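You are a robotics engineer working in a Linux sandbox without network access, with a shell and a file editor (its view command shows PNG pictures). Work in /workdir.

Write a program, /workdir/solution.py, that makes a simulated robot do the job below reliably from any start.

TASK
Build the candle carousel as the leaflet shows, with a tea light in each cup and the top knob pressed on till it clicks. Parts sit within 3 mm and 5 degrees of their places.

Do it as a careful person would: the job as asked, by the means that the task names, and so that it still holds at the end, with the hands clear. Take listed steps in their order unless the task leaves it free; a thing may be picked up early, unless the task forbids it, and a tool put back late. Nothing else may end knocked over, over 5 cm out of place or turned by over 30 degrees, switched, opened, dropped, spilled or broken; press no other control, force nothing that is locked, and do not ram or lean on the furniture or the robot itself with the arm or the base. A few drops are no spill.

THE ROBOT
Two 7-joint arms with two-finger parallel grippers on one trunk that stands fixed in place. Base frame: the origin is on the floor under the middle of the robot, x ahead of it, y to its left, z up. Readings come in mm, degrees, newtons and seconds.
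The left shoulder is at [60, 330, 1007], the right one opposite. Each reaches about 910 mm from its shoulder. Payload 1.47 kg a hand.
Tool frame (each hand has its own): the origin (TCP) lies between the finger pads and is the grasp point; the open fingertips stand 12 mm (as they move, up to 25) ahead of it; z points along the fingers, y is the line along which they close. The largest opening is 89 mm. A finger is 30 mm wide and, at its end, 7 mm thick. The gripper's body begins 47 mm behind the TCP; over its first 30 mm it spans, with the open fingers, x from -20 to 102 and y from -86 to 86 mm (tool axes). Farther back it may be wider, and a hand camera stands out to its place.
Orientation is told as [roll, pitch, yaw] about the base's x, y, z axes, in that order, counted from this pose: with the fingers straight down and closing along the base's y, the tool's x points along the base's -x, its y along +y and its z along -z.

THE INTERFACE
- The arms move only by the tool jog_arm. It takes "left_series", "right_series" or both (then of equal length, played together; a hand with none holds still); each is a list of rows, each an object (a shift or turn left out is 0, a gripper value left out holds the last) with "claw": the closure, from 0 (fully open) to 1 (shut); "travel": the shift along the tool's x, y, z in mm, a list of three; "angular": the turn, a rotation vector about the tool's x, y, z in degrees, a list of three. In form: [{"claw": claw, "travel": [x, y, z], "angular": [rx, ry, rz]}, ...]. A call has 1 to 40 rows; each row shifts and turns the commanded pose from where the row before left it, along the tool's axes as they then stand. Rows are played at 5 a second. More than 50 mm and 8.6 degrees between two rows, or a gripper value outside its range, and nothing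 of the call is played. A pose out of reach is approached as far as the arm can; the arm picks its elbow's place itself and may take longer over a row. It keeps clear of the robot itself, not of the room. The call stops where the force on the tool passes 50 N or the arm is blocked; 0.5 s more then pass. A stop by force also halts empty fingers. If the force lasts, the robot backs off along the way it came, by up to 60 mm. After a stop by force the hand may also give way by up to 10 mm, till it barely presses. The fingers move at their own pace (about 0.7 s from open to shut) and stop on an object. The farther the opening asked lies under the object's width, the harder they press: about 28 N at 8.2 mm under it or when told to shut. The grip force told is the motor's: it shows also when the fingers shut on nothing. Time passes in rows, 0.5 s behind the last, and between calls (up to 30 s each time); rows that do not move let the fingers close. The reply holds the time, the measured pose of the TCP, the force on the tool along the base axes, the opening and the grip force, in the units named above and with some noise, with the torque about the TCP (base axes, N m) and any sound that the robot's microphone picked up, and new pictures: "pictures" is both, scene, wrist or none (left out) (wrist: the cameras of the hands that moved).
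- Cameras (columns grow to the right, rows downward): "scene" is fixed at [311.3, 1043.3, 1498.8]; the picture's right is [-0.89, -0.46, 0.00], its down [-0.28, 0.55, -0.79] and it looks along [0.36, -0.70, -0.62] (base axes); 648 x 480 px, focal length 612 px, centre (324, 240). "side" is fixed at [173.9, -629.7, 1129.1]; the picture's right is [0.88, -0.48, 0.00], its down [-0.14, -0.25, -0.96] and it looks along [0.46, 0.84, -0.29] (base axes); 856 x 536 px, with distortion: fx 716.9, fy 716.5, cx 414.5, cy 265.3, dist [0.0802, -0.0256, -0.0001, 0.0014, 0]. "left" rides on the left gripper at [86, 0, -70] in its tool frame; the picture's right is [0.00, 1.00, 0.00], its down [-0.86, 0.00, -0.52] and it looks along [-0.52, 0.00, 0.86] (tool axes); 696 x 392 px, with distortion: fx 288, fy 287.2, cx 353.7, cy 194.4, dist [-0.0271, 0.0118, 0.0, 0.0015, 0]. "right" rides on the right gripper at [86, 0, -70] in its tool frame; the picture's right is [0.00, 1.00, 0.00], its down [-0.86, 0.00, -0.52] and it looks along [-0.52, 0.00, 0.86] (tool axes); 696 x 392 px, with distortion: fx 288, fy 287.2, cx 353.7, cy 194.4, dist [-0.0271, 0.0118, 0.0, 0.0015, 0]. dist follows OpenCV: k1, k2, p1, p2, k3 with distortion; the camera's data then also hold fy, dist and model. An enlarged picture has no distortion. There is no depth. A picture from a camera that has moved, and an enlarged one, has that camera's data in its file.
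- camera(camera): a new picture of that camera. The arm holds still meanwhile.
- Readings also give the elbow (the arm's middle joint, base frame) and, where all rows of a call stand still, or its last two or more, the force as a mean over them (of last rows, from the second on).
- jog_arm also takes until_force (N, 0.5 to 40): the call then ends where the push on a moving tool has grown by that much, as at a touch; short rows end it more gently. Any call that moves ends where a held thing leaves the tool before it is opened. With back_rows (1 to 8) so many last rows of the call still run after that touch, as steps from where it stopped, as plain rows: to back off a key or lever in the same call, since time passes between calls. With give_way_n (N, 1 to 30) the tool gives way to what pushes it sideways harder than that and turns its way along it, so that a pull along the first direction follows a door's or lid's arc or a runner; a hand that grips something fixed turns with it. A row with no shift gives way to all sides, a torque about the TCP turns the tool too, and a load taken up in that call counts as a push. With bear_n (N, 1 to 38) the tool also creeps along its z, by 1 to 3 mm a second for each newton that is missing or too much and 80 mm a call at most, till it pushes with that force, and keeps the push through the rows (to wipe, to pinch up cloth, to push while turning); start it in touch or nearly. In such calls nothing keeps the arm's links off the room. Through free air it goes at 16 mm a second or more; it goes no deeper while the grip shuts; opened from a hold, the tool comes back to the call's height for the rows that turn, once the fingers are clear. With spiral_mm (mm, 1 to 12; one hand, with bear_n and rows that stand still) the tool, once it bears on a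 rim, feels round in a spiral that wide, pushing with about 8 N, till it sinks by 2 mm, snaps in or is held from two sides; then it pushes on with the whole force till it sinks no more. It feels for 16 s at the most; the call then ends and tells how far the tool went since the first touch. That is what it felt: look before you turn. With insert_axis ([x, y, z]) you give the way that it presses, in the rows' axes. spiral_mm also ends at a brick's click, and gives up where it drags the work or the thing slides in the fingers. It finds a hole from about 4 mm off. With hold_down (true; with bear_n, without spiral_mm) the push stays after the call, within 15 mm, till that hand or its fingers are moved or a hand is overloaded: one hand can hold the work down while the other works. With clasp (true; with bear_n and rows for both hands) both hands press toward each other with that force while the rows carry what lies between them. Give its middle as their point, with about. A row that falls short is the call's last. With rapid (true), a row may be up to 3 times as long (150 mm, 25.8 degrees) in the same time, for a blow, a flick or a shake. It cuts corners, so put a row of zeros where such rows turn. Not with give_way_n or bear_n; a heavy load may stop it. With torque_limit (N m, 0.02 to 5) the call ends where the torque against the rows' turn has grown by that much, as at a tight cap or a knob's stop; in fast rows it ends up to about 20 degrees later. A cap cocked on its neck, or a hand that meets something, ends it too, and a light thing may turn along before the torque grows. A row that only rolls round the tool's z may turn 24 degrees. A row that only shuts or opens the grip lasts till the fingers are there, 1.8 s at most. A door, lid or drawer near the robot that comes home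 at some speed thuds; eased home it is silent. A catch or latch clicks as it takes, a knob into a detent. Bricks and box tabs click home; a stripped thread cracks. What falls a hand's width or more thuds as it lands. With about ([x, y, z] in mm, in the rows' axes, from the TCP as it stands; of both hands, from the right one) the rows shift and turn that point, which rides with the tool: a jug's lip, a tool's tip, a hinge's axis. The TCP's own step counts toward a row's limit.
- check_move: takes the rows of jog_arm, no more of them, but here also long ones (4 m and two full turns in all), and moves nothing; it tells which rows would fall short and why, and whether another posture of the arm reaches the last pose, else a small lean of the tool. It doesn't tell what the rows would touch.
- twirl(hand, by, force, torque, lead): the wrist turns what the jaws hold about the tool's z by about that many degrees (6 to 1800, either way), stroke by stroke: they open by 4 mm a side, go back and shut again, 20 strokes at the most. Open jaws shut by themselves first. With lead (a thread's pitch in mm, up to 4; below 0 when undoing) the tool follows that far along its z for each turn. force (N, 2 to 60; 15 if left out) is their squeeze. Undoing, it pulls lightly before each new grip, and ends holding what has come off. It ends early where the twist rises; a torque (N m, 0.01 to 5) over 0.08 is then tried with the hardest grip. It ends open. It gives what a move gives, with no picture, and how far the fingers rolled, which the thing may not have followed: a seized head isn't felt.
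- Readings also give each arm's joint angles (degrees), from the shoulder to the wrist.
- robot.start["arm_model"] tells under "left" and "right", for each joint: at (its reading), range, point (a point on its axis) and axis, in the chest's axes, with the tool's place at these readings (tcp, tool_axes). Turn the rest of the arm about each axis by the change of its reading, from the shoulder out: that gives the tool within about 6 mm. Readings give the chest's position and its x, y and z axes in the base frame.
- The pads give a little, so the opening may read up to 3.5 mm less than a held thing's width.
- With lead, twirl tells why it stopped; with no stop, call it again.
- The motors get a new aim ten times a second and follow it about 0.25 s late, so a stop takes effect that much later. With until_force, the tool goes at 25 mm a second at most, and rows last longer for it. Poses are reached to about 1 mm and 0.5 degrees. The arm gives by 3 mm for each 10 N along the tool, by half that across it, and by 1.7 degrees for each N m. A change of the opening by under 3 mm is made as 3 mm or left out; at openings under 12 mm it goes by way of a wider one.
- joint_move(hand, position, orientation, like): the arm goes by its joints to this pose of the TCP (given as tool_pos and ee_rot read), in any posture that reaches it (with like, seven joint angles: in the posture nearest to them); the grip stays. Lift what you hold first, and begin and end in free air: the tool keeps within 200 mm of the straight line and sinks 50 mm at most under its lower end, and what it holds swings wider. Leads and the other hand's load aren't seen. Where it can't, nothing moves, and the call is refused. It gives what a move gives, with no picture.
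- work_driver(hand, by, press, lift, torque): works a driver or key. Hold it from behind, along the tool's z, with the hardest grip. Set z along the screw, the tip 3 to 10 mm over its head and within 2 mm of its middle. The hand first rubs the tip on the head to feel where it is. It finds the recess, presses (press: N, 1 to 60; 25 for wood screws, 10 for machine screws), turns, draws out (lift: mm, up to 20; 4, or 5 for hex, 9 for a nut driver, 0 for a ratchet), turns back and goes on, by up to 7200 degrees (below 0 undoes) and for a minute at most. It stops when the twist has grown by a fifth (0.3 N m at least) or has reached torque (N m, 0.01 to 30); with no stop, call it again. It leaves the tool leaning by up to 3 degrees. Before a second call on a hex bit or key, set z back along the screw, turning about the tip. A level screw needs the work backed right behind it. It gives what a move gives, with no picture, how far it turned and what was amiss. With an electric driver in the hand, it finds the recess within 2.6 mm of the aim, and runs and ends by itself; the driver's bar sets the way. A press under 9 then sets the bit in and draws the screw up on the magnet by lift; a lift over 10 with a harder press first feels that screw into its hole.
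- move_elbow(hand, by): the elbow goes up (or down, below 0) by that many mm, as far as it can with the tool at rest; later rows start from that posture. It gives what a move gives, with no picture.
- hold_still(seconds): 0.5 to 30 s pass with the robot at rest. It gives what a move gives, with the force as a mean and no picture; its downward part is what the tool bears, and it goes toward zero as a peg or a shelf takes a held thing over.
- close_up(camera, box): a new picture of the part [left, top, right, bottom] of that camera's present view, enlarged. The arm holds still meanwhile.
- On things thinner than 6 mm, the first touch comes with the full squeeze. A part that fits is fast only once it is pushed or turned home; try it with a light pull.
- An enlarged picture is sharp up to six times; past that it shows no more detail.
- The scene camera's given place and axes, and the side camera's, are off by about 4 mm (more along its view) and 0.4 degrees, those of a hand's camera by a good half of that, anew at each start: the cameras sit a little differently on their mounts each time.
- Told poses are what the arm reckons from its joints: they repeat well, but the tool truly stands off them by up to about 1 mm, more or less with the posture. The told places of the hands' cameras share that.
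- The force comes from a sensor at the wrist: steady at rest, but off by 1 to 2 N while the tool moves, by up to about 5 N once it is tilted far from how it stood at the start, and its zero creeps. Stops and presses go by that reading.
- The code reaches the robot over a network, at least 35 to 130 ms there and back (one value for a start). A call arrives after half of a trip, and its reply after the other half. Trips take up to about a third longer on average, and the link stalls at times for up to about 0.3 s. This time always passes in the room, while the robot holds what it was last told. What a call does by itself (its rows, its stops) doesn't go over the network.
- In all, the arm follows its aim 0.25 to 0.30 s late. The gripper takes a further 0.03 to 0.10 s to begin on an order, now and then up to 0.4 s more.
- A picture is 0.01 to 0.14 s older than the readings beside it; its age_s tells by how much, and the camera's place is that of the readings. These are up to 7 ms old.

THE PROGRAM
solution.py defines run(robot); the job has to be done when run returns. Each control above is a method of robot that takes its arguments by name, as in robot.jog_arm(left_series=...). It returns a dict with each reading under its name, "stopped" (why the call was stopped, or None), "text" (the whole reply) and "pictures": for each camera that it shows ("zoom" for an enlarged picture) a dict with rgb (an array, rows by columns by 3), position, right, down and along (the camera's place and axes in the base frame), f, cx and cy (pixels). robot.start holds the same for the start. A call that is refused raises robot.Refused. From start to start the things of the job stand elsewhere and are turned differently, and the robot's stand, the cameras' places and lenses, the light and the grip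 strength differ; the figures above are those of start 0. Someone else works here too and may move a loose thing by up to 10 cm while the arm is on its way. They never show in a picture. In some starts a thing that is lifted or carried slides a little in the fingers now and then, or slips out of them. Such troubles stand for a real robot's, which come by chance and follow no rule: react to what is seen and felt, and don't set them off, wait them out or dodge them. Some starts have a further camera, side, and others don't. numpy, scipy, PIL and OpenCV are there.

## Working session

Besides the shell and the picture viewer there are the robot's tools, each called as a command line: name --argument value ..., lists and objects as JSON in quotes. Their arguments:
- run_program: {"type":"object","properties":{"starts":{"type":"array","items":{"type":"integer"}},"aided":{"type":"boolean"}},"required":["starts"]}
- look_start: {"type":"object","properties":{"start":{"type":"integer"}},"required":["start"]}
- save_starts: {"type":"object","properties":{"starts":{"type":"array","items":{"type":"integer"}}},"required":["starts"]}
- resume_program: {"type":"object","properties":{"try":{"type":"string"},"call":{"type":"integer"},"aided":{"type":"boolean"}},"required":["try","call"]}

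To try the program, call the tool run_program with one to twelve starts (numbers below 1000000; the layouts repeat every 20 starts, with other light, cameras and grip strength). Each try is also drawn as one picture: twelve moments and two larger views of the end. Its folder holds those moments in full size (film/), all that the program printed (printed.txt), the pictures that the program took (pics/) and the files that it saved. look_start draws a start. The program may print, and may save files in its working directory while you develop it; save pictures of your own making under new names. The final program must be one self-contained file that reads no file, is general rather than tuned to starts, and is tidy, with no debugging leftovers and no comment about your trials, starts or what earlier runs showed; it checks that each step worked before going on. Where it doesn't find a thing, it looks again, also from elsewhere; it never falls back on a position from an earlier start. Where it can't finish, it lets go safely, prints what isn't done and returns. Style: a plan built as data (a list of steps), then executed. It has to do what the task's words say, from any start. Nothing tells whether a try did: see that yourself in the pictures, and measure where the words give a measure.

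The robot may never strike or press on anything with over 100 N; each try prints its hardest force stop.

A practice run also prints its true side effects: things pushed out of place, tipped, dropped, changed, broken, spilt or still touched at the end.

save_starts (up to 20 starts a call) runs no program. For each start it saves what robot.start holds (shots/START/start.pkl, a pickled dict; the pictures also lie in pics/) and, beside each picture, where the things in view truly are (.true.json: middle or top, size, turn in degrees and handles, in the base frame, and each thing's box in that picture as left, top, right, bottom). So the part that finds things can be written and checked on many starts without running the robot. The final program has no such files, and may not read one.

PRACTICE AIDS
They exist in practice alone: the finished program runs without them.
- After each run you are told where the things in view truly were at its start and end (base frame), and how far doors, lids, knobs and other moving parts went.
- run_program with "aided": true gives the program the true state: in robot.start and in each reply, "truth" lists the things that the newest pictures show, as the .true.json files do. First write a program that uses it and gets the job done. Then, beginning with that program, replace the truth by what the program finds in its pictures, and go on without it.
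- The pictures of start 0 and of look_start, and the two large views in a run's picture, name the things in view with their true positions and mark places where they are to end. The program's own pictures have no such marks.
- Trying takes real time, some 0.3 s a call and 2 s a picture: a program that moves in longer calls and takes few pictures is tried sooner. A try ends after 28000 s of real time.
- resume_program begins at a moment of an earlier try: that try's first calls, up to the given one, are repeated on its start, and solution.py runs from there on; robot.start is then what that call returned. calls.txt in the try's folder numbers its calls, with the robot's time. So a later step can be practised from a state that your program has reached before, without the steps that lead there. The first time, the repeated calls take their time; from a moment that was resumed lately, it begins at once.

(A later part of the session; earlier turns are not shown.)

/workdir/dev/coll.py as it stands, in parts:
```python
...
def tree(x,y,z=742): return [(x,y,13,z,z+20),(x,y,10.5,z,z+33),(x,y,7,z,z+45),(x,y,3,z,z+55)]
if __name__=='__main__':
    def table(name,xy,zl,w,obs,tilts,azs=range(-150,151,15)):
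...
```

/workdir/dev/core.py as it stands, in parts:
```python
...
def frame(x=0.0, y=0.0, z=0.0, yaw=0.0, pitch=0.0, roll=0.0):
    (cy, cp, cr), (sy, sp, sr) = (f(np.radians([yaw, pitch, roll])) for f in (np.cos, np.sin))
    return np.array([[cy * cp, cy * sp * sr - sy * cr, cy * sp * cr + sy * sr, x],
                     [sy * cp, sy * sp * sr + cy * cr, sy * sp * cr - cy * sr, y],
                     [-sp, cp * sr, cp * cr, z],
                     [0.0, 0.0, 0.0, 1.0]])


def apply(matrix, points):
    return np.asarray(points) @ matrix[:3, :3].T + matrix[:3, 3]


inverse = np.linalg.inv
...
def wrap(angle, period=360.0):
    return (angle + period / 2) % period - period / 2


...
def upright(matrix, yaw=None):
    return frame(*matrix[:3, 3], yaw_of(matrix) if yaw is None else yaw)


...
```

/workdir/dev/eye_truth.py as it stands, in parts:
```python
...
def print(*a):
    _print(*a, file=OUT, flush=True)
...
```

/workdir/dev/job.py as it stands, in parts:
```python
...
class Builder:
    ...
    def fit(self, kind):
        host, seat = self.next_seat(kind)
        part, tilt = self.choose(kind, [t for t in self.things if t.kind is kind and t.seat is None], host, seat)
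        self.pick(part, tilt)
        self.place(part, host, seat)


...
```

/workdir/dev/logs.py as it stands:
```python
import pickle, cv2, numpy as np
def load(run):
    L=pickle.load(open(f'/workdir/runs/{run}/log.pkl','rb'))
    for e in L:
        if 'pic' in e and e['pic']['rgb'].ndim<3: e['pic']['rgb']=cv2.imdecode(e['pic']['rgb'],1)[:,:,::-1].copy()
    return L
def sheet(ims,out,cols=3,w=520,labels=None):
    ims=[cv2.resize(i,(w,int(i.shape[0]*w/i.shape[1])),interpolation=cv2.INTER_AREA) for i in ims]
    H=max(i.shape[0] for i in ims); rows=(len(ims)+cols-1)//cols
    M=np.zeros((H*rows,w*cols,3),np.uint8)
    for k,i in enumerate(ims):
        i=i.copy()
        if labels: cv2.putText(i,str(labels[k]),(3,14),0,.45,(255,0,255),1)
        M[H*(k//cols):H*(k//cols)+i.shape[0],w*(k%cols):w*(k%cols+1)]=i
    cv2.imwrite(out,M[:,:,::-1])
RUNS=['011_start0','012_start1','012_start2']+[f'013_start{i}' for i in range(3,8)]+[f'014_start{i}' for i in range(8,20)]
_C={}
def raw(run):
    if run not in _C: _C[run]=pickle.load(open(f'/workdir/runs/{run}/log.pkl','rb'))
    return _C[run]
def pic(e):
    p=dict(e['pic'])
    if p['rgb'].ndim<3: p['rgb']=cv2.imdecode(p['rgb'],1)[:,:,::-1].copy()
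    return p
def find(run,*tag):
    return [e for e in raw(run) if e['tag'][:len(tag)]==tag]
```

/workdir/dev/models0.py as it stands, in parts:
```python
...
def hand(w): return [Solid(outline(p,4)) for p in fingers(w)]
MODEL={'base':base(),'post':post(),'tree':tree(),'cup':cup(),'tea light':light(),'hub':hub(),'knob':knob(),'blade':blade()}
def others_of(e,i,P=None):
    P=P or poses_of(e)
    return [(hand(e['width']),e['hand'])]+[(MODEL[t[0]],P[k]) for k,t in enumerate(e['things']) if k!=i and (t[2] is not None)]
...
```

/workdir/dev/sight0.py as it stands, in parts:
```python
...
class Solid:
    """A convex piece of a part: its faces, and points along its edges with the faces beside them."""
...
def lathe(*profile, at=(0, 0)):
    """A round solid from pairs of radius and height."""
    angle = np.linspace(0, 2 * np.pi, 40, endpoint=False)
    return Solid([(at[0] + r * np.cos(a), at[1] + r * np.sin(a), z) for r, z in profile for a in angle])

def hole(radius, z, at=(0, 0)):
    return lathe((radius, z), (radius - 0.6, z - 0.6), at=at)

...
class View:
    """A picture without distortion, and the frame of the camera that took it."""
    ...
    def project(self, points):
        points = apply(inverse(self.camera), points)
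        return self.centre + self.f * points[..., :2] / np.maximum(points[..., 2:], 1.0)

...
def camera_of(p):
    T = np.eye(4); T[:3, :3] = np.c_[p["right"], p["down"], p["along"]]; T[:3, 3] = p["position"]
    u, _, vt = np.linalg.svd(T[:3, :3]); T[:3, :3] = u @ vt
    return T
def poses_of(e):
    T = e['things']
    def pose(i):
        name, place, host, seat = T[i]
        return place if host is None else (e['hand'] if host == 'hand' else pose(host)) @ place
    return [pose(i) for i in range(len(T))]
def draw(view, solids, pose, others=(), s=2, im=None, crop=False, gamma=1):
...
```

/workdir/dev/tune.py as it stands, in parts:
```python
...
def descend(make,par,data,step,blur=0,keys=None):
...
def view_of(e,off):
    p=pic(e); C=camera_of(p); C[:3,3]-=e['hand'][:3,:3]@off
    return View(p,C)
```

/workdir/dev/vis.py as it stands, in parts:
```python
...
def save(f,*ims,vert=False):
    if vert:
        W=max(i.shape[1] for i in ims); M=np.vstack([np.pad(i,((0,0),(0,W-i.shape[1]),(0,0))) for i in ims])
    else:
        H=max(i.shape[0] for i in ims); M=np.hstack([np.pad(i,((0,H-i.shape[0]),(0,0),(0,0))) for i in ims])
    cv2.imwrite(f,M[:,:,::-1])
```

View /tmp/s1.png

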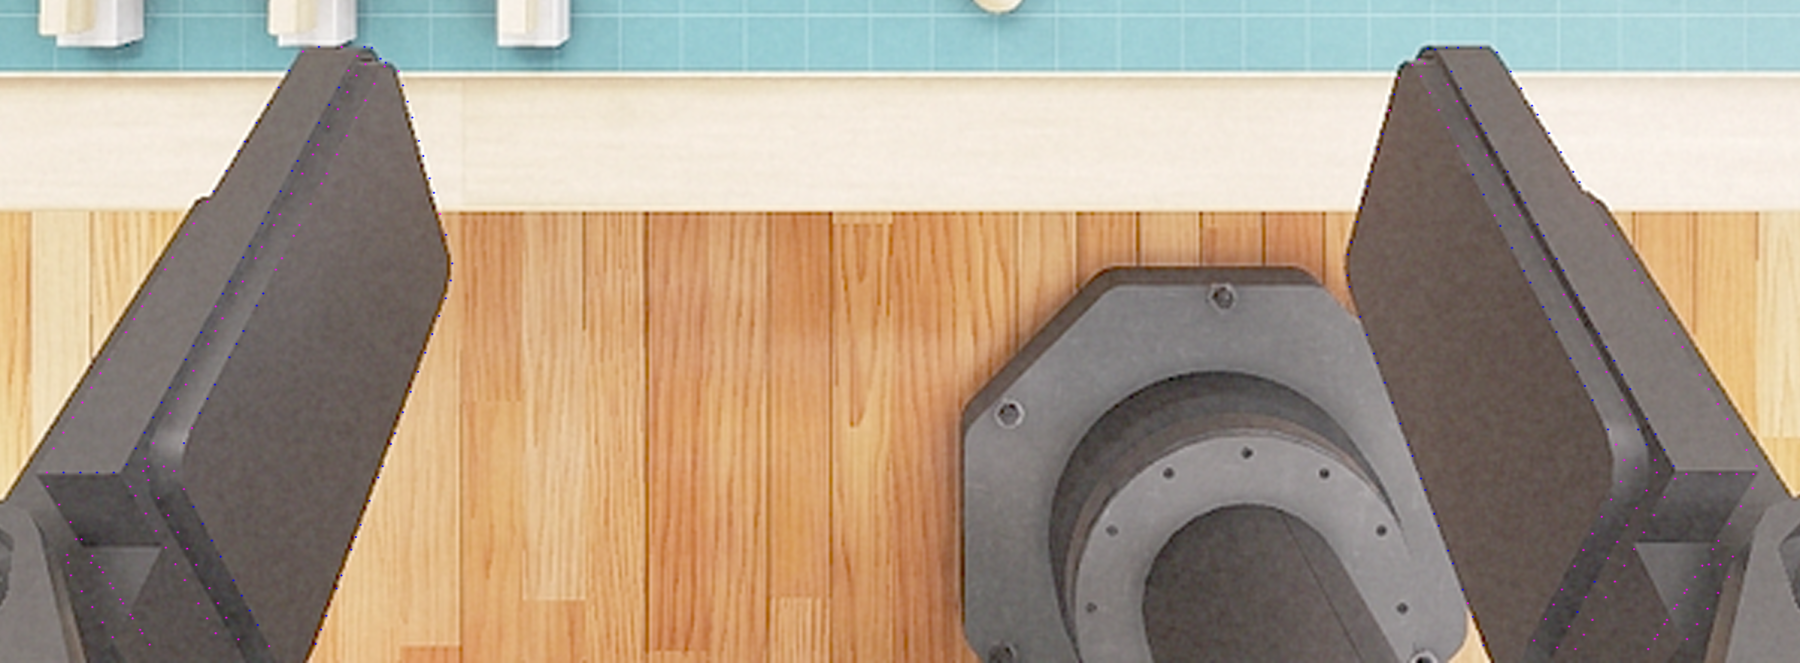

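```bash
cd /workdir/dev && cat > t4.py <<'E'
import os; os.environ['OMP_NUM_THREADS']='1'; os.environ['OPENBLAS_NUM_THREADS']='1'
from tune import *; import sys
cv2.setNumThreads(1)
OFF=pickle.load(open('off.pkl','rb'))
def post2(fr,fz,sr0,sz0,sr1,sz1,cr,cz,top,pr,pz,tr):
    return [lathe((5.5,-12),(6,-11.5),(6,0)), lathe((fr,0),(fr,fz),(sr0,sz0)), lathe((sr0,sz0),(sr1,sz1)), lathe((sr1,sz1),(cr,cz),(cr,top)), lathe((pr,top),(pr,pz),(tr,179))]
def tree2(r0,z0,z1,r1,z2,r2,r3,z3,r4,r5,top):
    return [lathe((3,-11),(3,0)), lathe((6,0),(6,z0)), lathe((r0,z0),(r0,z1),(r1,z2)), lathe((r2,z2),(r3,z3)), lathe((r4,z3),(r5,top))]
def cup2(r,rb,ri,h): return [lathe((rb,0),(r,h)), hole(ri,h)]
def light2(r,rb,h): return [lathe((rb,0),(r,h))]
def hub2(R,a,b,c,m): return [lathe((R,0),(R,14)), hole(c,14)] + [box((m-a,m+a),(-b,b),(13.4,14),frame(yaw=y)) for y in range(0,360,60)]
def knob2(r,R,z): return [lathe((r,0),(r,9)), lathe(*[(R*np.cos(a),z+R*np.sin(a)) for a in np.radians(np.linspace(-45,85,12))])]
def blade2(x0,y0,x1,y1,x2,y2,x3,t,z,roll,b0,b1,bw,bh):
    P=[(x,s*y,h) for x,y in [(x0,y0),(x1,y1),(x2,y2),(x3,0)] for s in (1,-1) for h in (-t,t)]
    return [box((-5,5),(-2,2),(-12,0)), box((b0,b1),(-bw,bw),(0,bh)), Solid(apply(frame(z=z,roll=roll),P))]
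def base2(R,c,t,r,ty,rx):
    return [lathe((R, -18), (R, 0)), hole(c, 0)] + [hole(t, 0, (0, y)) for y in (-ty, ty)] + [hole(r, 0, (x, y)) for x in (-rx, rx) for y in (-rx, rx)]
SET={'post':(post2,dict(fr=15,fz=5,sr0=9,sz0=11,sr1=7.2,sz1=146,cr=11,cz=152,top=155,pr=2,pz=177.5,tr=1.2)),
 'tree':(tree2,dict(r0=13,z0=8,z1=16,r1=9.2,z2=26,r2=10.8,r3=5.6,z3=40,r4=7.4,r5=1.2,top=56)),
 'cup':(cup2,dict(r=21.5,rb=21.5,ri=19.7,h=13)),'tea light':(light2,dict(r=19,rb=19,h=16)),
 'hub':(hub2,dict(R=40.5,a=5.7,b=2.7,c=2.6,m=30)),'knob':(knob2,dict(r=7,R=8.5,z=14)),
 'base':(base2,dict(R=95,c=7,t=4,r=22.7,ty=74,rx=45)),
 'blade':(blade2,dict(x0=18,y0=4,x1=71,y1=21,x2=81,y2=13,x3=83,t=1,z=7,roll=float(os.environ.get('ROLL',35)),b0=-7,b1=22,bw=4,bh=14))}
def collect(name,tags,runs,per=1):
    data=[]
    for n,r in enumerate(runs):
        for tag in tags:
            E=[e for e in raw(r) if e['tag'][0]==tag and len(e['tag'])>1 and e['things'][e['tag'][1]][0]==name]
            for e in (E[n%len(E):]+E)[:per] if E else []:
                i=e['tag'][1]; P=poses_of(e)
                data.append(dict(v=view_of(e,OFF[r]),T=P[i],T0=P[i],O=others_of(e,i,P),e=e,r=r,tag=tag,held=e['things'][i][2]=='hand'))
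    return data
def refit(M,data,name):
    for d in data:
        yaw=3 if name in('hub','blade','base') else 0
        if d['held']: T,q=d['v'].fit(M,d['T0'],(1,.5,1,.5,2,.5),d['e']['hand'],d['O'])
        else: T,q=d['v'].fit(M,d['T0'],(1,1,.7,0,0,yaw) if name!='blade' else (1,1,.7,1,1,2),None,d['O'])
        d['T'],d['q']=T,q; D=inverse(d['T0'])@T
        R=upright(d['e']['hand'])[:3,:3]
        d['d']=np.r_[(T[:3,3]-d['T0'][:3,3])@R,Rotation.from_matrix(T[:3,:3]@d['T0'][:3,:3].T).as_rotvec(degrees=True)@R,q]
def report(data):
    for tag in dict.fromkeys(d['tag'] for d in data):
        X=np.array([d['d'] for d in data if d['tag']==tag]); print('  ',tag.ljust(8),len(X),np.median(X,0),X.std(0),'min q',X[:,6].min().round(2))
if __name__=='__main__':
  for name in sys.argv[1:]:
    make,par=SET[name]; tags=('host',) if name=='base' else ('hover','placed','held')+(('host',) if name in('post','hub') else ())
    data=collect(name,tags,[r for r in RUNS if r not in('014_start18','014_start8')][::2])
    print(name); M=make(**par); refit(M,data,name); report(data)
    for step,blur in ((.5,2),(.3,1),(.2,0),(.1,0),(.1,0)):
        par,s=descend(make,par,data,step,blur); M=make(**par); refit(M,data,name)
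    print(par,round(s,3)); report(data)
    sheet([draw(d['v'],M,d['T'],d['O'],s=2,crop=True) for d in data if d['r']==data[0]['r']],f'/tmp/m_{name}.png',4,480)
E
(timeout 570 python3 t4.py cup 'tea light' knob hub base > /tmp/a.txt 2>&1 &) ; timeout 570 python3 t4.py tree post > /tmp/b.txt 2>&1; sleep 5; cat /tmp/a.txt /tmp/b.txt
```

```text
tree
   hover    9 [-0.25  0.18  0.22  0.    0.    0.    0.5 ] [0.45 0.58 0.55 0.   0.   0.   0.02] min q 0.44
   placed   9 [-0.02  0.04  0.42  0.    0.    0.    0.55] [0.51 0.46 0.59 0.   0.   0.   0.02] min q 0.5
   held     9 [-0.16  0.25  0.14 -0.08  0.08 -0.    0.56] [0.52 0.38 0.56 0.33 0.4  0.08 0.11] min q 0.3
{'r0': 13, 'z0': 8, 'z1': 16, 'r1': 10.2, 'z2': 26, 'r2': 10.8, 'r3': 6.4, 'z3': 40, 'r4': 7.4, 'r5': 1.2, 'top': 56} 0.511
   hover    9 [-0.25  0.18  0.23  0.    0.    0.    0.5 ] [0.45 0.58 0.54 0.   0.   0.   0.02] min q 0.44
   placed   9 [-0.02  0.04  0.43  0.    0.    0.    0.54] [0.51 0.46 0.6  0.   0.   0.   0.02] min q 0.5
   held     9 [-0.15  0.27  0.15 -0.01  0.09  0.01  0.56] [0.51 0.39 0.57 0.32 0.39 0.06 0.11] min q 0.31
post
   hover    9 [-0.24  0.04  0.5   0.    0.    0.    0.46] [0.39 0.53 0.51 0.   0.   0.   0.06] min q 0.38
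   placed   9 [-0.34 -0.03  0.51  0.    0.    0.    0.5 ] [0.51 0.54 0.49 0.   0.   0.   0.09] min q 0.36
   held     9 [-0.71 -0.06  1.6  -0.17  0.89  0.04  0.59] [0.92 0.73 0.91 0.12 0.28 0.12 0.01] min q 0.57
   host     8 [0.03 0.04 0.56 0.   0.   0.   0.61] [0.39 0.59 0.45 0.   0.   0.   0.07] min q 0.45
{'fr': 15, 'fz': 5.5, 'sr0': 8.9, 'sz0': 9.5, 'sr1': 7.2, 'sz1': 145.6, 'cr': 11, 'cz': 154.6, 'top': 155.1, 'pr': 2, 'pz': 177.4, 'tr': 1.0} 0.565
   hover    9 [-0.22  0.05  0.51  0.    0.    0.    0.48] [0.38 0.53 0.51 0.   0.   0.   0.06] min q 0.4
   placed   9 [-0.32 -0.03  0.51  0.    0.    0.    0.54] [0.48 0.54 0.45 0.   0.   0.   0.08] min q 0.39
   held     9 [-0.71 -0.11  1.56 -0.18  0.87  0.1   0.59] [0.92 0.72 0.91 0.12 0.29 0.1  0.02] min q 0.56
   host     8 [0.02 0.04 0.5  0.   0.   0.   0.65] [0.37 0.59 0.45 0.   0.   0.   0.06] min q 0.52
```

```bash
cd /workdir/dev && sleep 45; cat /tmp/a.txt; pgrep -f t4.py; python3 -c "
import vis,cv2,glob
F=sorted(glob.glob('/tmp/m_*.png')); print(F)
vis.save('/tmp/s1.png',*[cv2.imread(f)[:,:,::-1] for f in F if 'tree' in f or 'post' in f],vert=True)"
```

```text
cup
   hover    9 [-0.18  0.03 -0.09  0.    0.    0.    0.61] [0.47 0.51 0.41 0.   0.   0.   0.02] min q 0.56
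   placed   9 [ 0.09 -0.    0.04  0.    0.    0.    0.55] [0.51 0.71 0.6  0.   0.   0.   0.05] min q 0.5
   held     9 [-0.59 -0.07  0.2   0.01  0.72  0.01  0.56] [0.94 0.56 0.62 0.16 0.24 0.05 0.04] min q 0.5
{'r': 21.5, 'rb': 21.4, 'ri': 19.7, 'h': 13} 0.584
   hover    9 [-0.15  0.03 -0.03  0.    0.    0.    0.62] [0.48 0.51 0.42 0.   0.   0.   0.02] min q 0.59
   placed   9 [ 0.12 -0.01  0.13  0.    0.    0.    0.57] [0.5  0.71 0.56 0.   0.   0.   0.05] min q 0.5
   held     9 [-0.41 -0.07  0.3   0.01  0.47  0.01  0.56] [0.97 0.56 0.66 0.15 0.29 0.05 0.03] min q 0.5
tea light
   hover    9 [-0.11 -0.08  0.29  0.    0.    0.    0.63] [0.34 0.45 0.43 0.   0.   0.   0.02] min q 0.6
   placed   8 [-0.18 -0.6   1.    0.    0.    0.    0.83] [0.55 0.77 0.47 0.   0.   0.   0.04] min q 0.73
   held     8 [-1.38 -0.15 -0.85 -0.1   0.92 -0.02  0.68] [1.03 0.27 0.47 0.15 0.3  0.03 0.02] min q 0.67
{'r': 19, 'rb': 19, 'h': 16} 0.713
   hover    9 [-0.11 -0.08  0.29  0.    0.    0.    0.63] [0.34 0.45 0.43 0.   0.   0.   0.02] min q 0.6
   placed   8 [-0.18 -0.6   1.    0.    0.    0.    0.83] [0.55 0.77 0.47 0.   0.   0.   0.04] min q 0.73
   held     8 [-1.38 -0.15 -0.85 -0.1   0.92 -0.02  0.68] [1.03 0.27 0.47 0.15 0.3  0.03 0.02] min q 0.67
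knob
   hover    5 [ 0.29 -2.2   0.15  0.    0.    0.    0.7 ] [0.74 1.91 0.52 0.   0.   0.   0.02] min q 0.66
   placed   5 [ 0.13 -0.05  2.17  0.    0.    0.    0.65] [0.98 0.21 0.63 0.   0.   0.   0.11] min q 0.37
   held     5 [-0.12 -0.31  0.41 -0.42  0.14  0.    0.47] [0.11 0.51 0.74 0.51 0.24 0.08 0.03] min q 0.4
{'r': 7, 'R': 8.5, 'z': 14} 0.584
   hover    5 [ 0.29 -2.2   0.15  0.    0.    0.    0.7 ] [0.74 1.91 0.52 0.   0.   0.   0.02] min q 0.66
   placed   5 [ 0.13 -0.05  2.17  0.    0.    0.    0.65] [0.98 0.21 0.63 0.   0.   0.   0.11] min q 0.37
   held     5 [-0.12 -0.31  0.41 -0.42  0.14  0.    0.47] [0.11 0.51 0.74 0.51 0.24 0.08 0.03] min q 0.4
hub
   hover    8 [ 0.75  0.29  1.64  0.    0.   -0.93  0.62] [0.51 0.44 0.42 0.   0.   0.17 0.01] min q 0.61
   placed   8 [0.66 0.07 1.21 0.   0.   0.8  0.52] [0.39 0.4  0.22 0.   0.   1.03 0.06] min q 0.35
   held     8 [ 0.7  -0.02  0.83 -0.18  0.49 -0.46  0.45] [0.37 0.43 0.58 0.21 0.26 0.4  0.01] min q 0.43
   host     7 [ 0.76 -0.59  0.69  0.    0.    0.34  0.5 ] [0.65 0.78 0.56 0.   0.   0.65 0.03] min q 0.43
{'R': 40.6, 'a': 5.1, 'b': 2.1, 'c': 2.2, 'm': 29.6} 0.648
   hover    8 [0.63 0.3  1.36 0.   0.   0.01 0.8 ] [0.5  0.44 0.42 0.   0.   0.17 0.01] min q 0.78
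   placed   8 [0.62 0.15 1.03 0.   0.   0.03 0.66] [0.34 0.41 0.52 0.   0.   0.28 0.01] min q 0.63
   held     8 [ 0.61 -0.05  0.72 -0.05  0.38  0.15  0.59] [0.37 0.44 0.58 0.35 0.23 0.24 0.01] min q 0.58
   host     7 [ 0.74 -0.22  0.66  0.    0.    0.34  0.57] [0.77 0.82 0.24 0.   0.   0.57 0.05] min q 0.47
base
   host     9 [ 0.04  0.02 -0.18  0.    0.    0.    0.73] [0.61 0.6  0.49 0.   0.   0.41 0.04] min q 0.62
{'R': 95, 'c': 7.7, 't': 3.5, 'r': 22.5, 'ty': 74.0, 'rx': 45} 0.735
   host     9 [-0.01  0.03 -0.18  0.    0.    0.07  0.74] [0.61 0.61 0.5  0.   0.   0.35 0.04] min q 0.62
['/tmp/m_base.png', '/tmp/m_cup.png', '/tmp/m_hub.png', '/tmp/m_knob.png', '/tmp/m_post.png', '/tmp/m_tea light.png', '/tmp/m_tree.png']
```

View /tmp/s1.png

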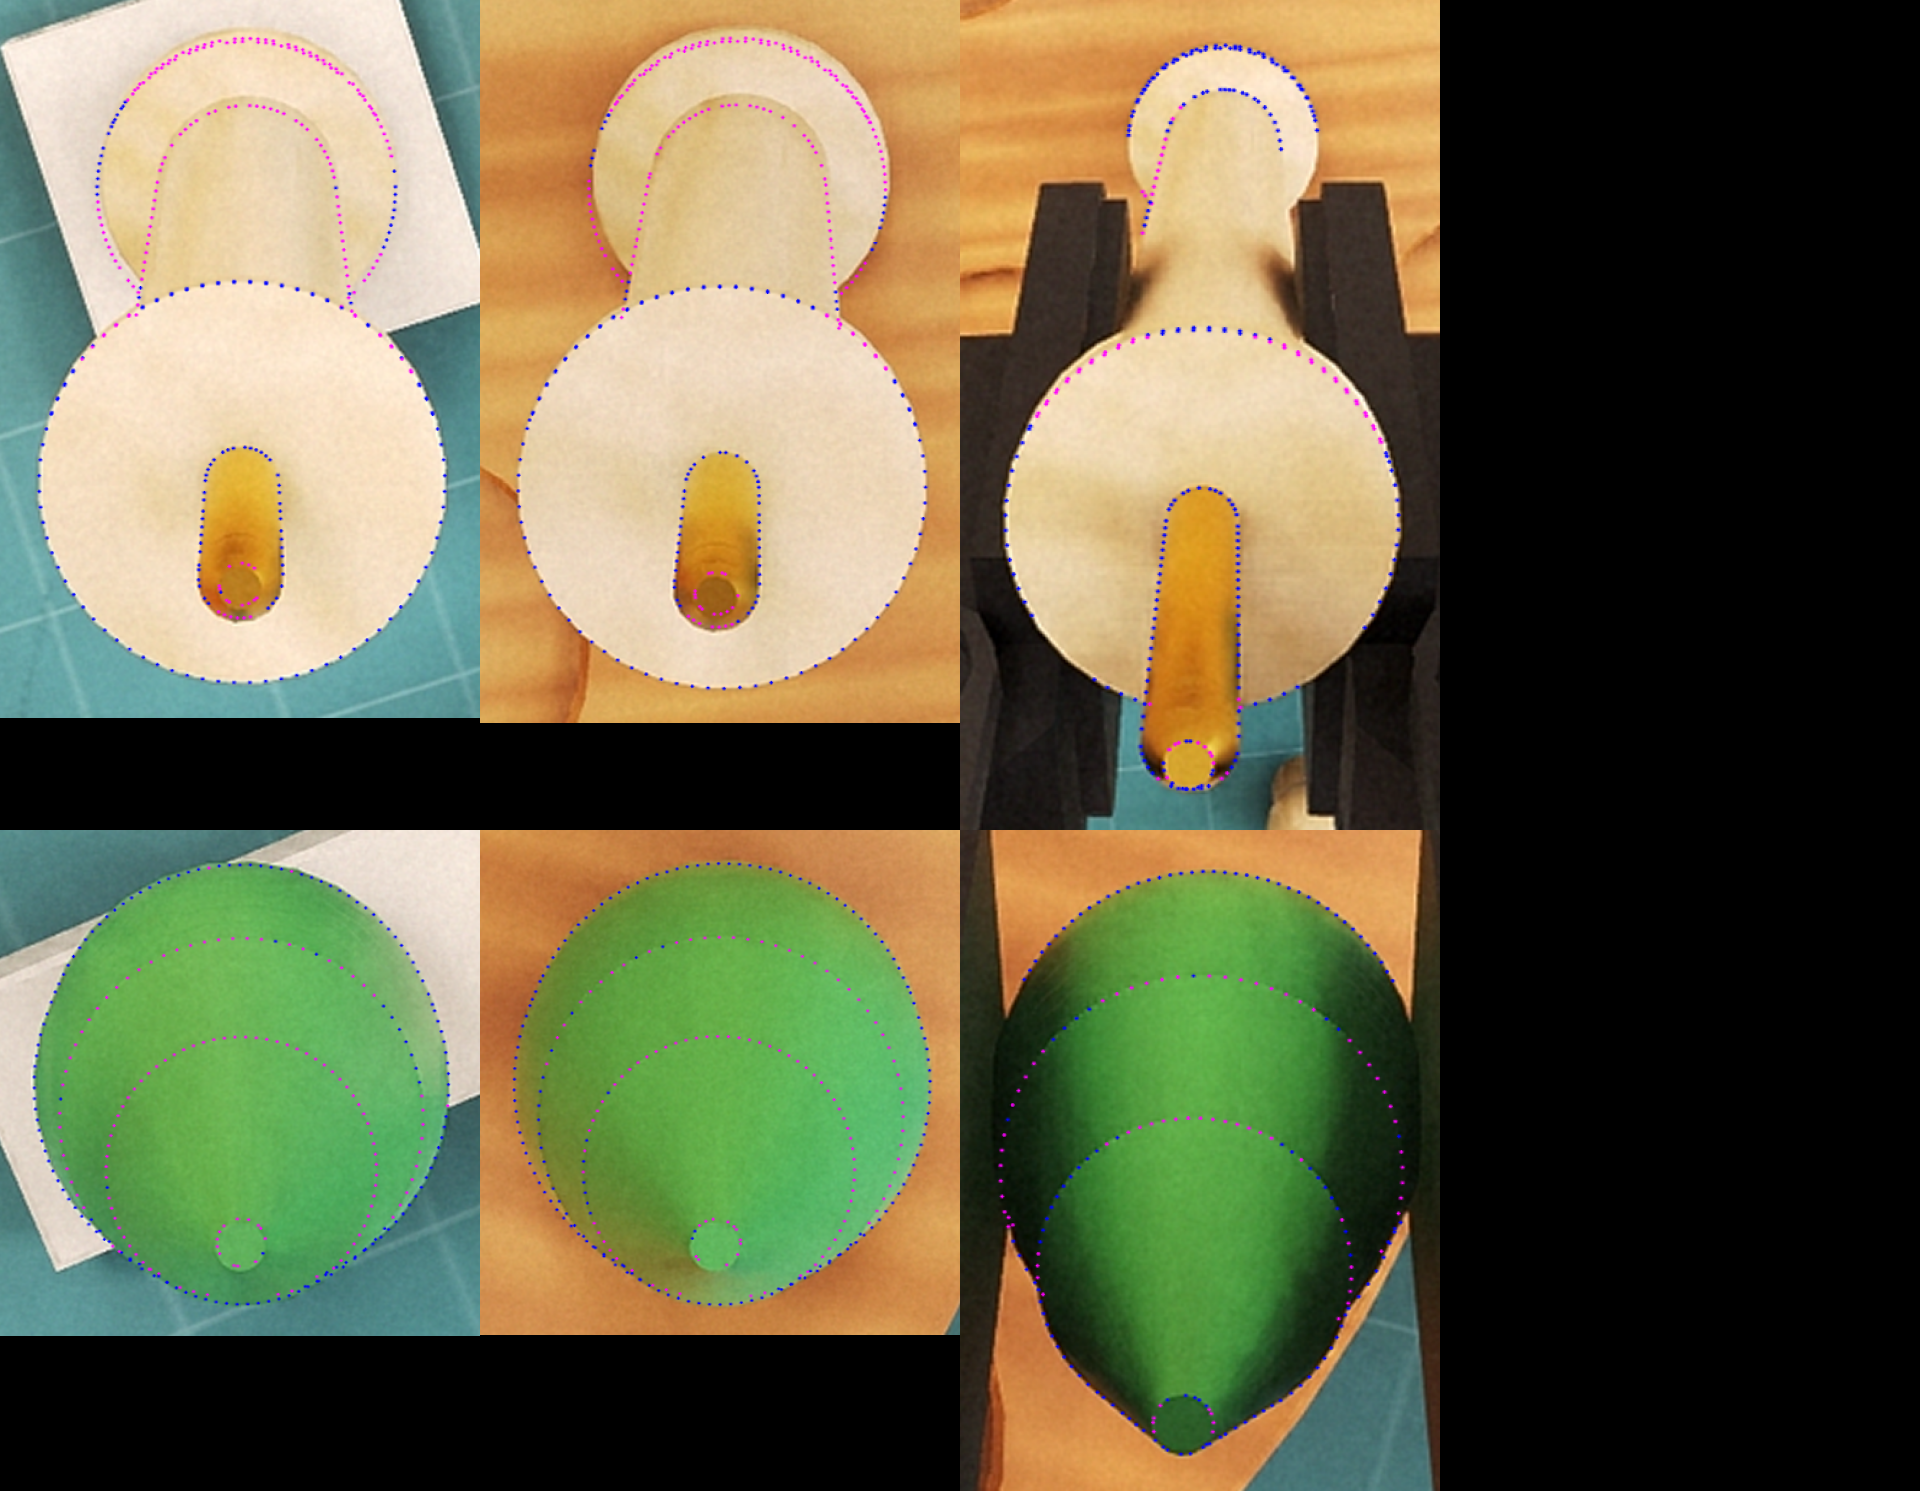

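```bash
cd /workdir/dev && cat > t5.py <<'E'
from t4 import *
make,par=SET['blade']
r='014_start9'; ims=[]
E=find(r,'hover',17)+find(r,'after',4)[3:5]+find(r,'placed',16)
for roll in (35,-35):
  for e in E:
    v=view_of(e,OFF[r]); P=poses_of(e); im=None; M=make(**dict(par,roll=roll))
    for i in range(14,20):
        if ((abs(v.project(P[i][:3,3])-v.centre))<600).all(): im=draw(v,M,P[i],[],im=im)
    ims.append(im)
sheet([ims[0],ims[4],ims[3],ims[7]],'/tmp/s1.png',2,1000)
E
python3 t5.py
```

```text
(no output)
```

View /tmp/s1.png

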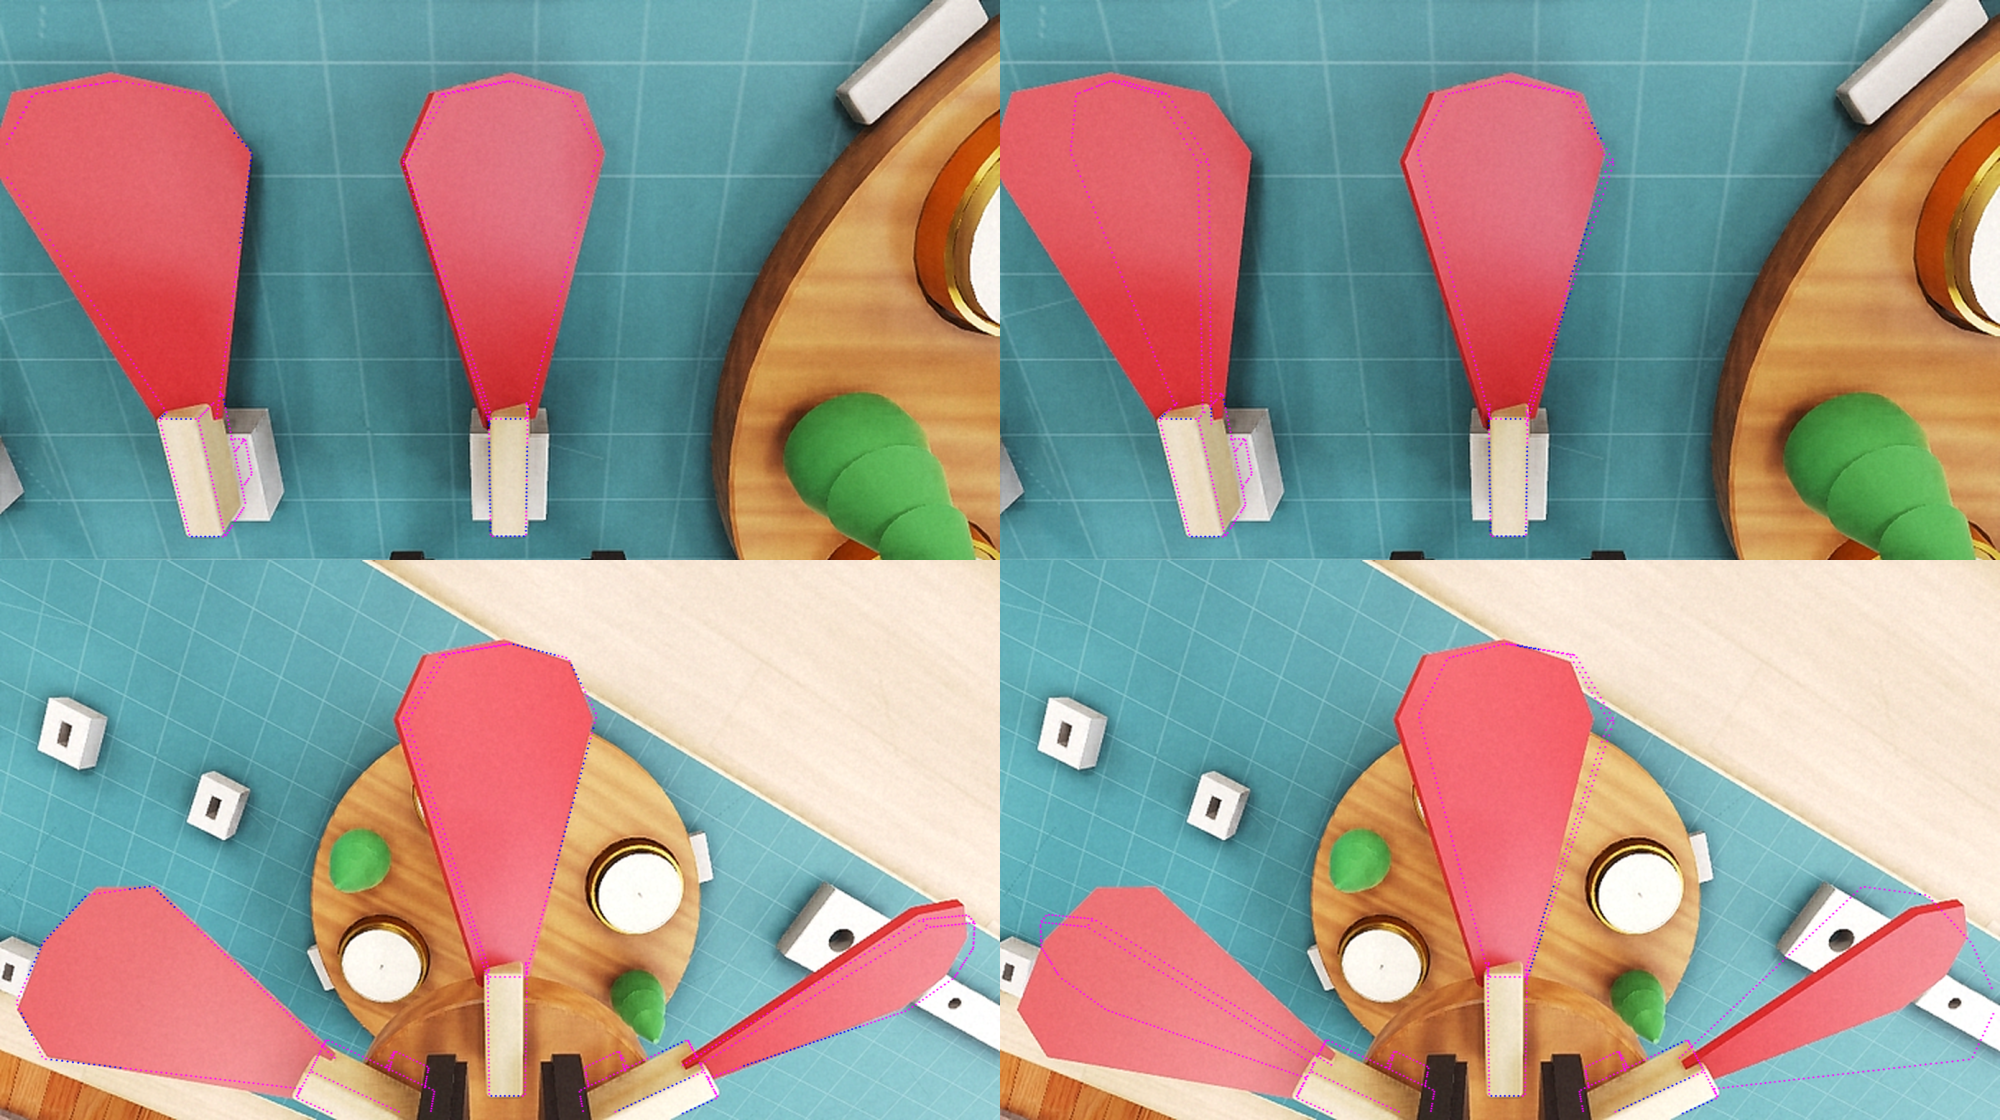

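```bash
cd /workdir/dev && cat > t5.py <<'E'
from t4 import *
make0,par=SET['blade']
make=lambda **k: make0(**k)[1:]
par.update(x0=18,y0=5,y1=22,x2=82,y2=13.5,x3=84,z=8)
data=[]
for r in ['011_start0','014_start9','013_start3','014_start12','014_start19']:
    for e in find(r,'hover',17)+find(r,'placed',16)+find(r,'hover',15):
        v=view_of(e,OFF[r]); P=poses_of(e)
        for i in range(14,20):
            u=v.project(apply(P[i],[[0,0,0],[80,0,0]]))
            if ((u>10)&(u<v.size-10)).all():
                data.append(dict(v=v,T=P[i],T0=P[i],O=others_of(e,i,P),e=e,r=r,tag=e['tag'][0]+('*' if i==e['tag'][1] else ''),held=False))
data+=collect('blade',('held',),['011_start0','014_start9','013_start3','014_start12','014_start19'])
print(len(data))
M=make(**par); refit(M,data,'blade'); report(data)
for step,blur in ((.5,2),(.3,1),(.3,1),(.2,0),(.1,0)):
    par,s=descend(make,par,data,step,blur); M=make(**par); refit(M,data,'blade'); print(par,round(s,3),flush=True)
report(data)
sheet([draw(d['v'],M,d['T'],d['O'],s=2,crop=True) for d in data if d['r']=='014_start9'][:8],f'/tmp/s1.png',8,240)
E
time timeout 575 python3 t5.py
```

```text
24
   hover*   6 [-1.45 -0.07  0.27 -0.55 -0.63  0.25  0.5 ] [0.79 0.38 0.08 0.19 0.17 0.15 0.02] min q 0.45
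   hover    6 [-1.61  0.91 -0.18  0.43  0.29 -0.43  0.49] [0.82 0.13 0.18 0.07 0.17 0.09 0.02] min q 0.47
   placed   6 [-1.25  0.78  0.08 -0.41  1.12  0.51  0.45] [0.59 0.36 0.07 0.62 0.71 1.99 0.04] min q 0.37
   placed*  3 [-0.82  0.41 -0.1   0.22  0.32  0.66  0.53] [0.37 0.35 0.08 0.27 0.23 0.06 0.01] min q 0.52
   held     3 [-1.54 -0.9   0.58 -0.34  0.14 -0.28  0.39] [1.   0.8  0.31 0.29 0.71 0.41 0.02] min q 0.39
{'x0': 16.5, 'y0': 5, 'x1': 72.0, 'y1': 22, 'x2': 82, 'y2': 14.0, 'x3': 84, 't': 1, 'z': 8, 'roll': 35.5, 'b0': -6.0, 'b1': 23.5, 'bw': 4, 'bh': 14} 0.323
{'x0': 15.9, 'y0': 5, 'x1': 72.3, 'y1': 22, 'x2': 81.7, 'y2': 14.6, 'x3': 84.3, 't': 1, 'z': 8, 'roll': 35.5, 'b0': -5.7, 'b1': 23.5, 'bw': 4, 'bh': 14} 0.47
{'x0': 15.6, 'y0': 5, 'x1': 72.3, 'y1': 22, 'x2': 81.7, 'y2': 14.9, 'x3': 84.3, 't': 1, 'z': 8, 'roll': 35.5, 'b0': -5.7, 'b1': 23.5, 'bw': 4, 'bh': 14} 0.475
{'x0': 15.6, 'y0': 5, 'x1': 72.3, 'y1': 22, 'x2': 81.7, 'y2': 14.9, 'x3': 84.3, 't': 1, 'z': 8, 'roll': 35.3, 'b0': -5.7, 'b1': 23.5, 'bw': 4, 'bh': 14} 0.596
{'x0': 15.5, 'y0': 5, 'x1': 72.4, 'y1': 21.9, 'x2': 81.6, 'y2': 15.0, 'x3': 84.4, 't': 1, 'z': 8, 'roll': 35.2, 'b0': -5.8, 'b1': 23.5, 'bw': 4, 'bh': 14} 0.602
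   hover*   6 [-1.74  0.06  0.35 -0.28  0.02 -0.03  0.61] [0.81 0.37 0.27 0.07 0.18 0.06 0.01] min q 0.58
   hover    6 [-1.98  0.71 -0.11  0.24  0.9  -0.11  0.69] [0.87 0.2  0.33 0.15 0.25 0.09 0.03] min q 0.63
   placed   6 [-1.47  0.65 -0.13 -0.17  1.2   1.04  0.54] [0.69 0.58 0.14 0.73 0.96 1.67 0.04] min q 0.47
   placed*  3 [-1.09  0.64 -0.27  0.49  1.27  0.42  0.64] [0.34 0.34 0.46 0.09 0.2  0.07 0.02] min q 0.62
   held     3 [-1.75 -0.98  0.82 -0.38  0.39 -0.17  0.54] [0.96 1.   0.54 0.31 0.16 0.22 0.01] min q 0.53
real	1m24.304s
user	1m23.435s
sys	0m0.363s
```

View /tmp/s1.png

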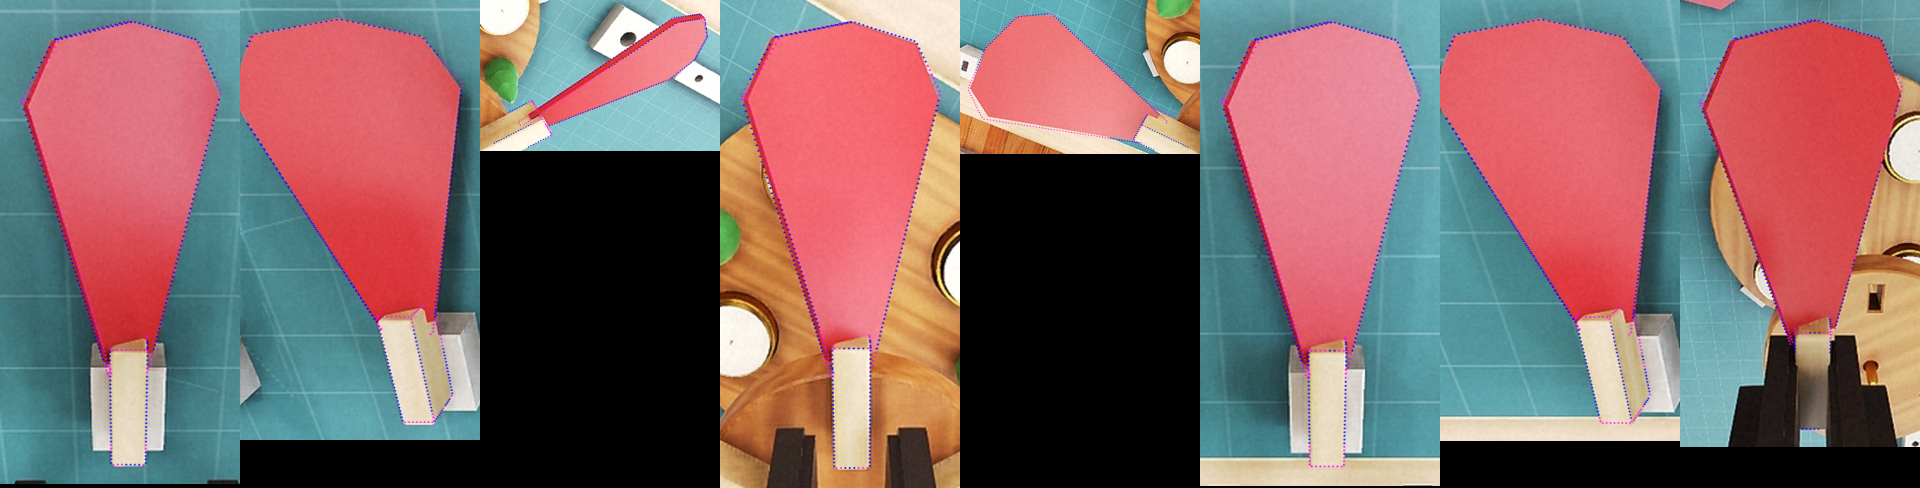

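```bash
cd /workdir/dev && cat >> tune.py <<'E'
def wide(e,off):
    p=pic(e); C=camera_of(p); C[:3,3]-=e['hand'][:3,:3]@off
    K=np.array([[p['f'],0,p['cx']-.5],[0,p['fy'],p['cy']-.5],[0,0,1]]); K2=K.copy(); K2[1,1]=K2[0,0]
    p['rgb']=cv2.undistort(p['rgb'],K,np.array(p['dist']),None,K2)
    return View(p,C)
E
cat > t6.py <<'E'
from t4 import *
PT={'mat':[(650,y,726) for y in (-90,60,140,350,570)]+[(800,400,726),(800,560,726)],'base':[(725+x,250+y,744) for x,y in((0,40),(70,0),(-70,0),(0,-40))],'hub':[(710,605,752),(680,605,752)],
'vane':[(x+55,y,745) for x in(580,710) for y in (395,463,531)],'tree':[(795,17,765),(795,-47,765)],'cup':[(705,y,732) for y in (100,25,-50,-125)],'light':[(615,y+5,742) for y in (100,25,-50,-125)],
'knob':[(589,250,740)],'post':[(795,95,z) for z in(770,800,830)],'table':[(880,y,722) for y in(-100,300,500)]+[(540,250,722)],'holder':[(795,-15,738),(780,110,740)],'block':[(585,463,754),(715,463,754)]}
X={k:[] for k in PT}
for r in RUNS:
    v=wide(find(r,'survey')[0],OFF[r]); im=cv2.blur(v.rgb,(3,3)).astype(np.float32)/255
    hsv=cv2.cvtColor(im,cv2.COLOR_RGB2HSV)
    for k,P in PT.items():
        u=np.clip(np.round(v.project(np.array(P,float))).astype(int),0,v.size-1); h=hsv[u[:,1],u[:,0]].copy(); h[:,0]=wrap(h[:,0]-120)+120; X[k].append(h)
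for k in X:
    a=np.vstack(X[k]); print(k.ljust(7),'H',np.percentile(a[:,0],[0,5,50,95,100]).round(),'S',np.percentile(a[:,1],[0,5,50,95,100]),'V',np.percentile(a[:,2],[0,5,50,95,100]))
E
python3 t6.py; python3 - <<'E'
import sys; sys.path.insert(0,'/workdir/dev')
from logs import *
ims=[];lab=[]
for r in ('014_start18','014_start8','013_start8','014_start13','014_start9','014_start15'):
    for e in find(r,'survey')[1:2]: ims.append(pic(e)['rgb']); lab.append(r)
sheet(ims,'/tmp/s1.png',2,900,lab)
E
```

```text
mat     H [-42. -11. 183. 193. 200.] S [0.11 0.24 0.44 0.65 0.69] V [0.27 0.45 0.59 0.8  0.96]
base    H [26. 27. 30. 34. 35.] S [0.37 0.42 0.54 0.63 0.66] V [0.65 0.69 0.8  0.9  0.96]
hub     H [25. 27. 29. 31. 32.] S [0.67 0.68 0.71 0.75 0.76] V [0.62 0.66 0.78 0.86 0.89]
vane    H [-8. -5. -2.  0.  2.] S [0.6  0.63 0.69 0.73 0.76] V [0.68 0.71 0.83 0.92 0.96]
tree    H [109. 111. 116. 122. 127.] S [0.56 0.57 0.59 0.63 0.63] V [0.33 0.34 0.41 0.48 0.54]
cup     H [39. 41. 46. 50. 55.] S [0.56 0.65 0.73 0.77 0.79] V [0.63 0.7  0.8  0.93 0.94]
light   H [  0.  24.  33.  67. 196.] S [0.   0.02 0.07 0.12 0.17] V [0.79 0.83 0.91 1.   1.  ]
knob    H [36. 37. 42. 45. 53.] S [0.19 0.22 0.28 0.33 0.38] V [0.73 0.76 0.86 0.93 0.95]
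post    H [28. 29. 32. 34. 35.] S [0.52 0.56 0.61 0.66 0.69] V [0.45 0.5  0.61 0.74 0.81]
table   H [30. 33. 38. 48. 60.] S [0.08 0.14 0.24 0.33 0.39] V [0.73 0.75 0.87 0.97 1.  ]
holder  H [-30.  22.  30.  67. 198.] S [0.02 0.02 0.07 0.12 0.17] V [0.72 0.75 0.85 0.94 0.99]
block   H [34. 36. 42. 46. 63.] S [0.1  0.17 0.23 0.3  0.35] V [0.7  0.74 0.87 0.96 0.98]
```

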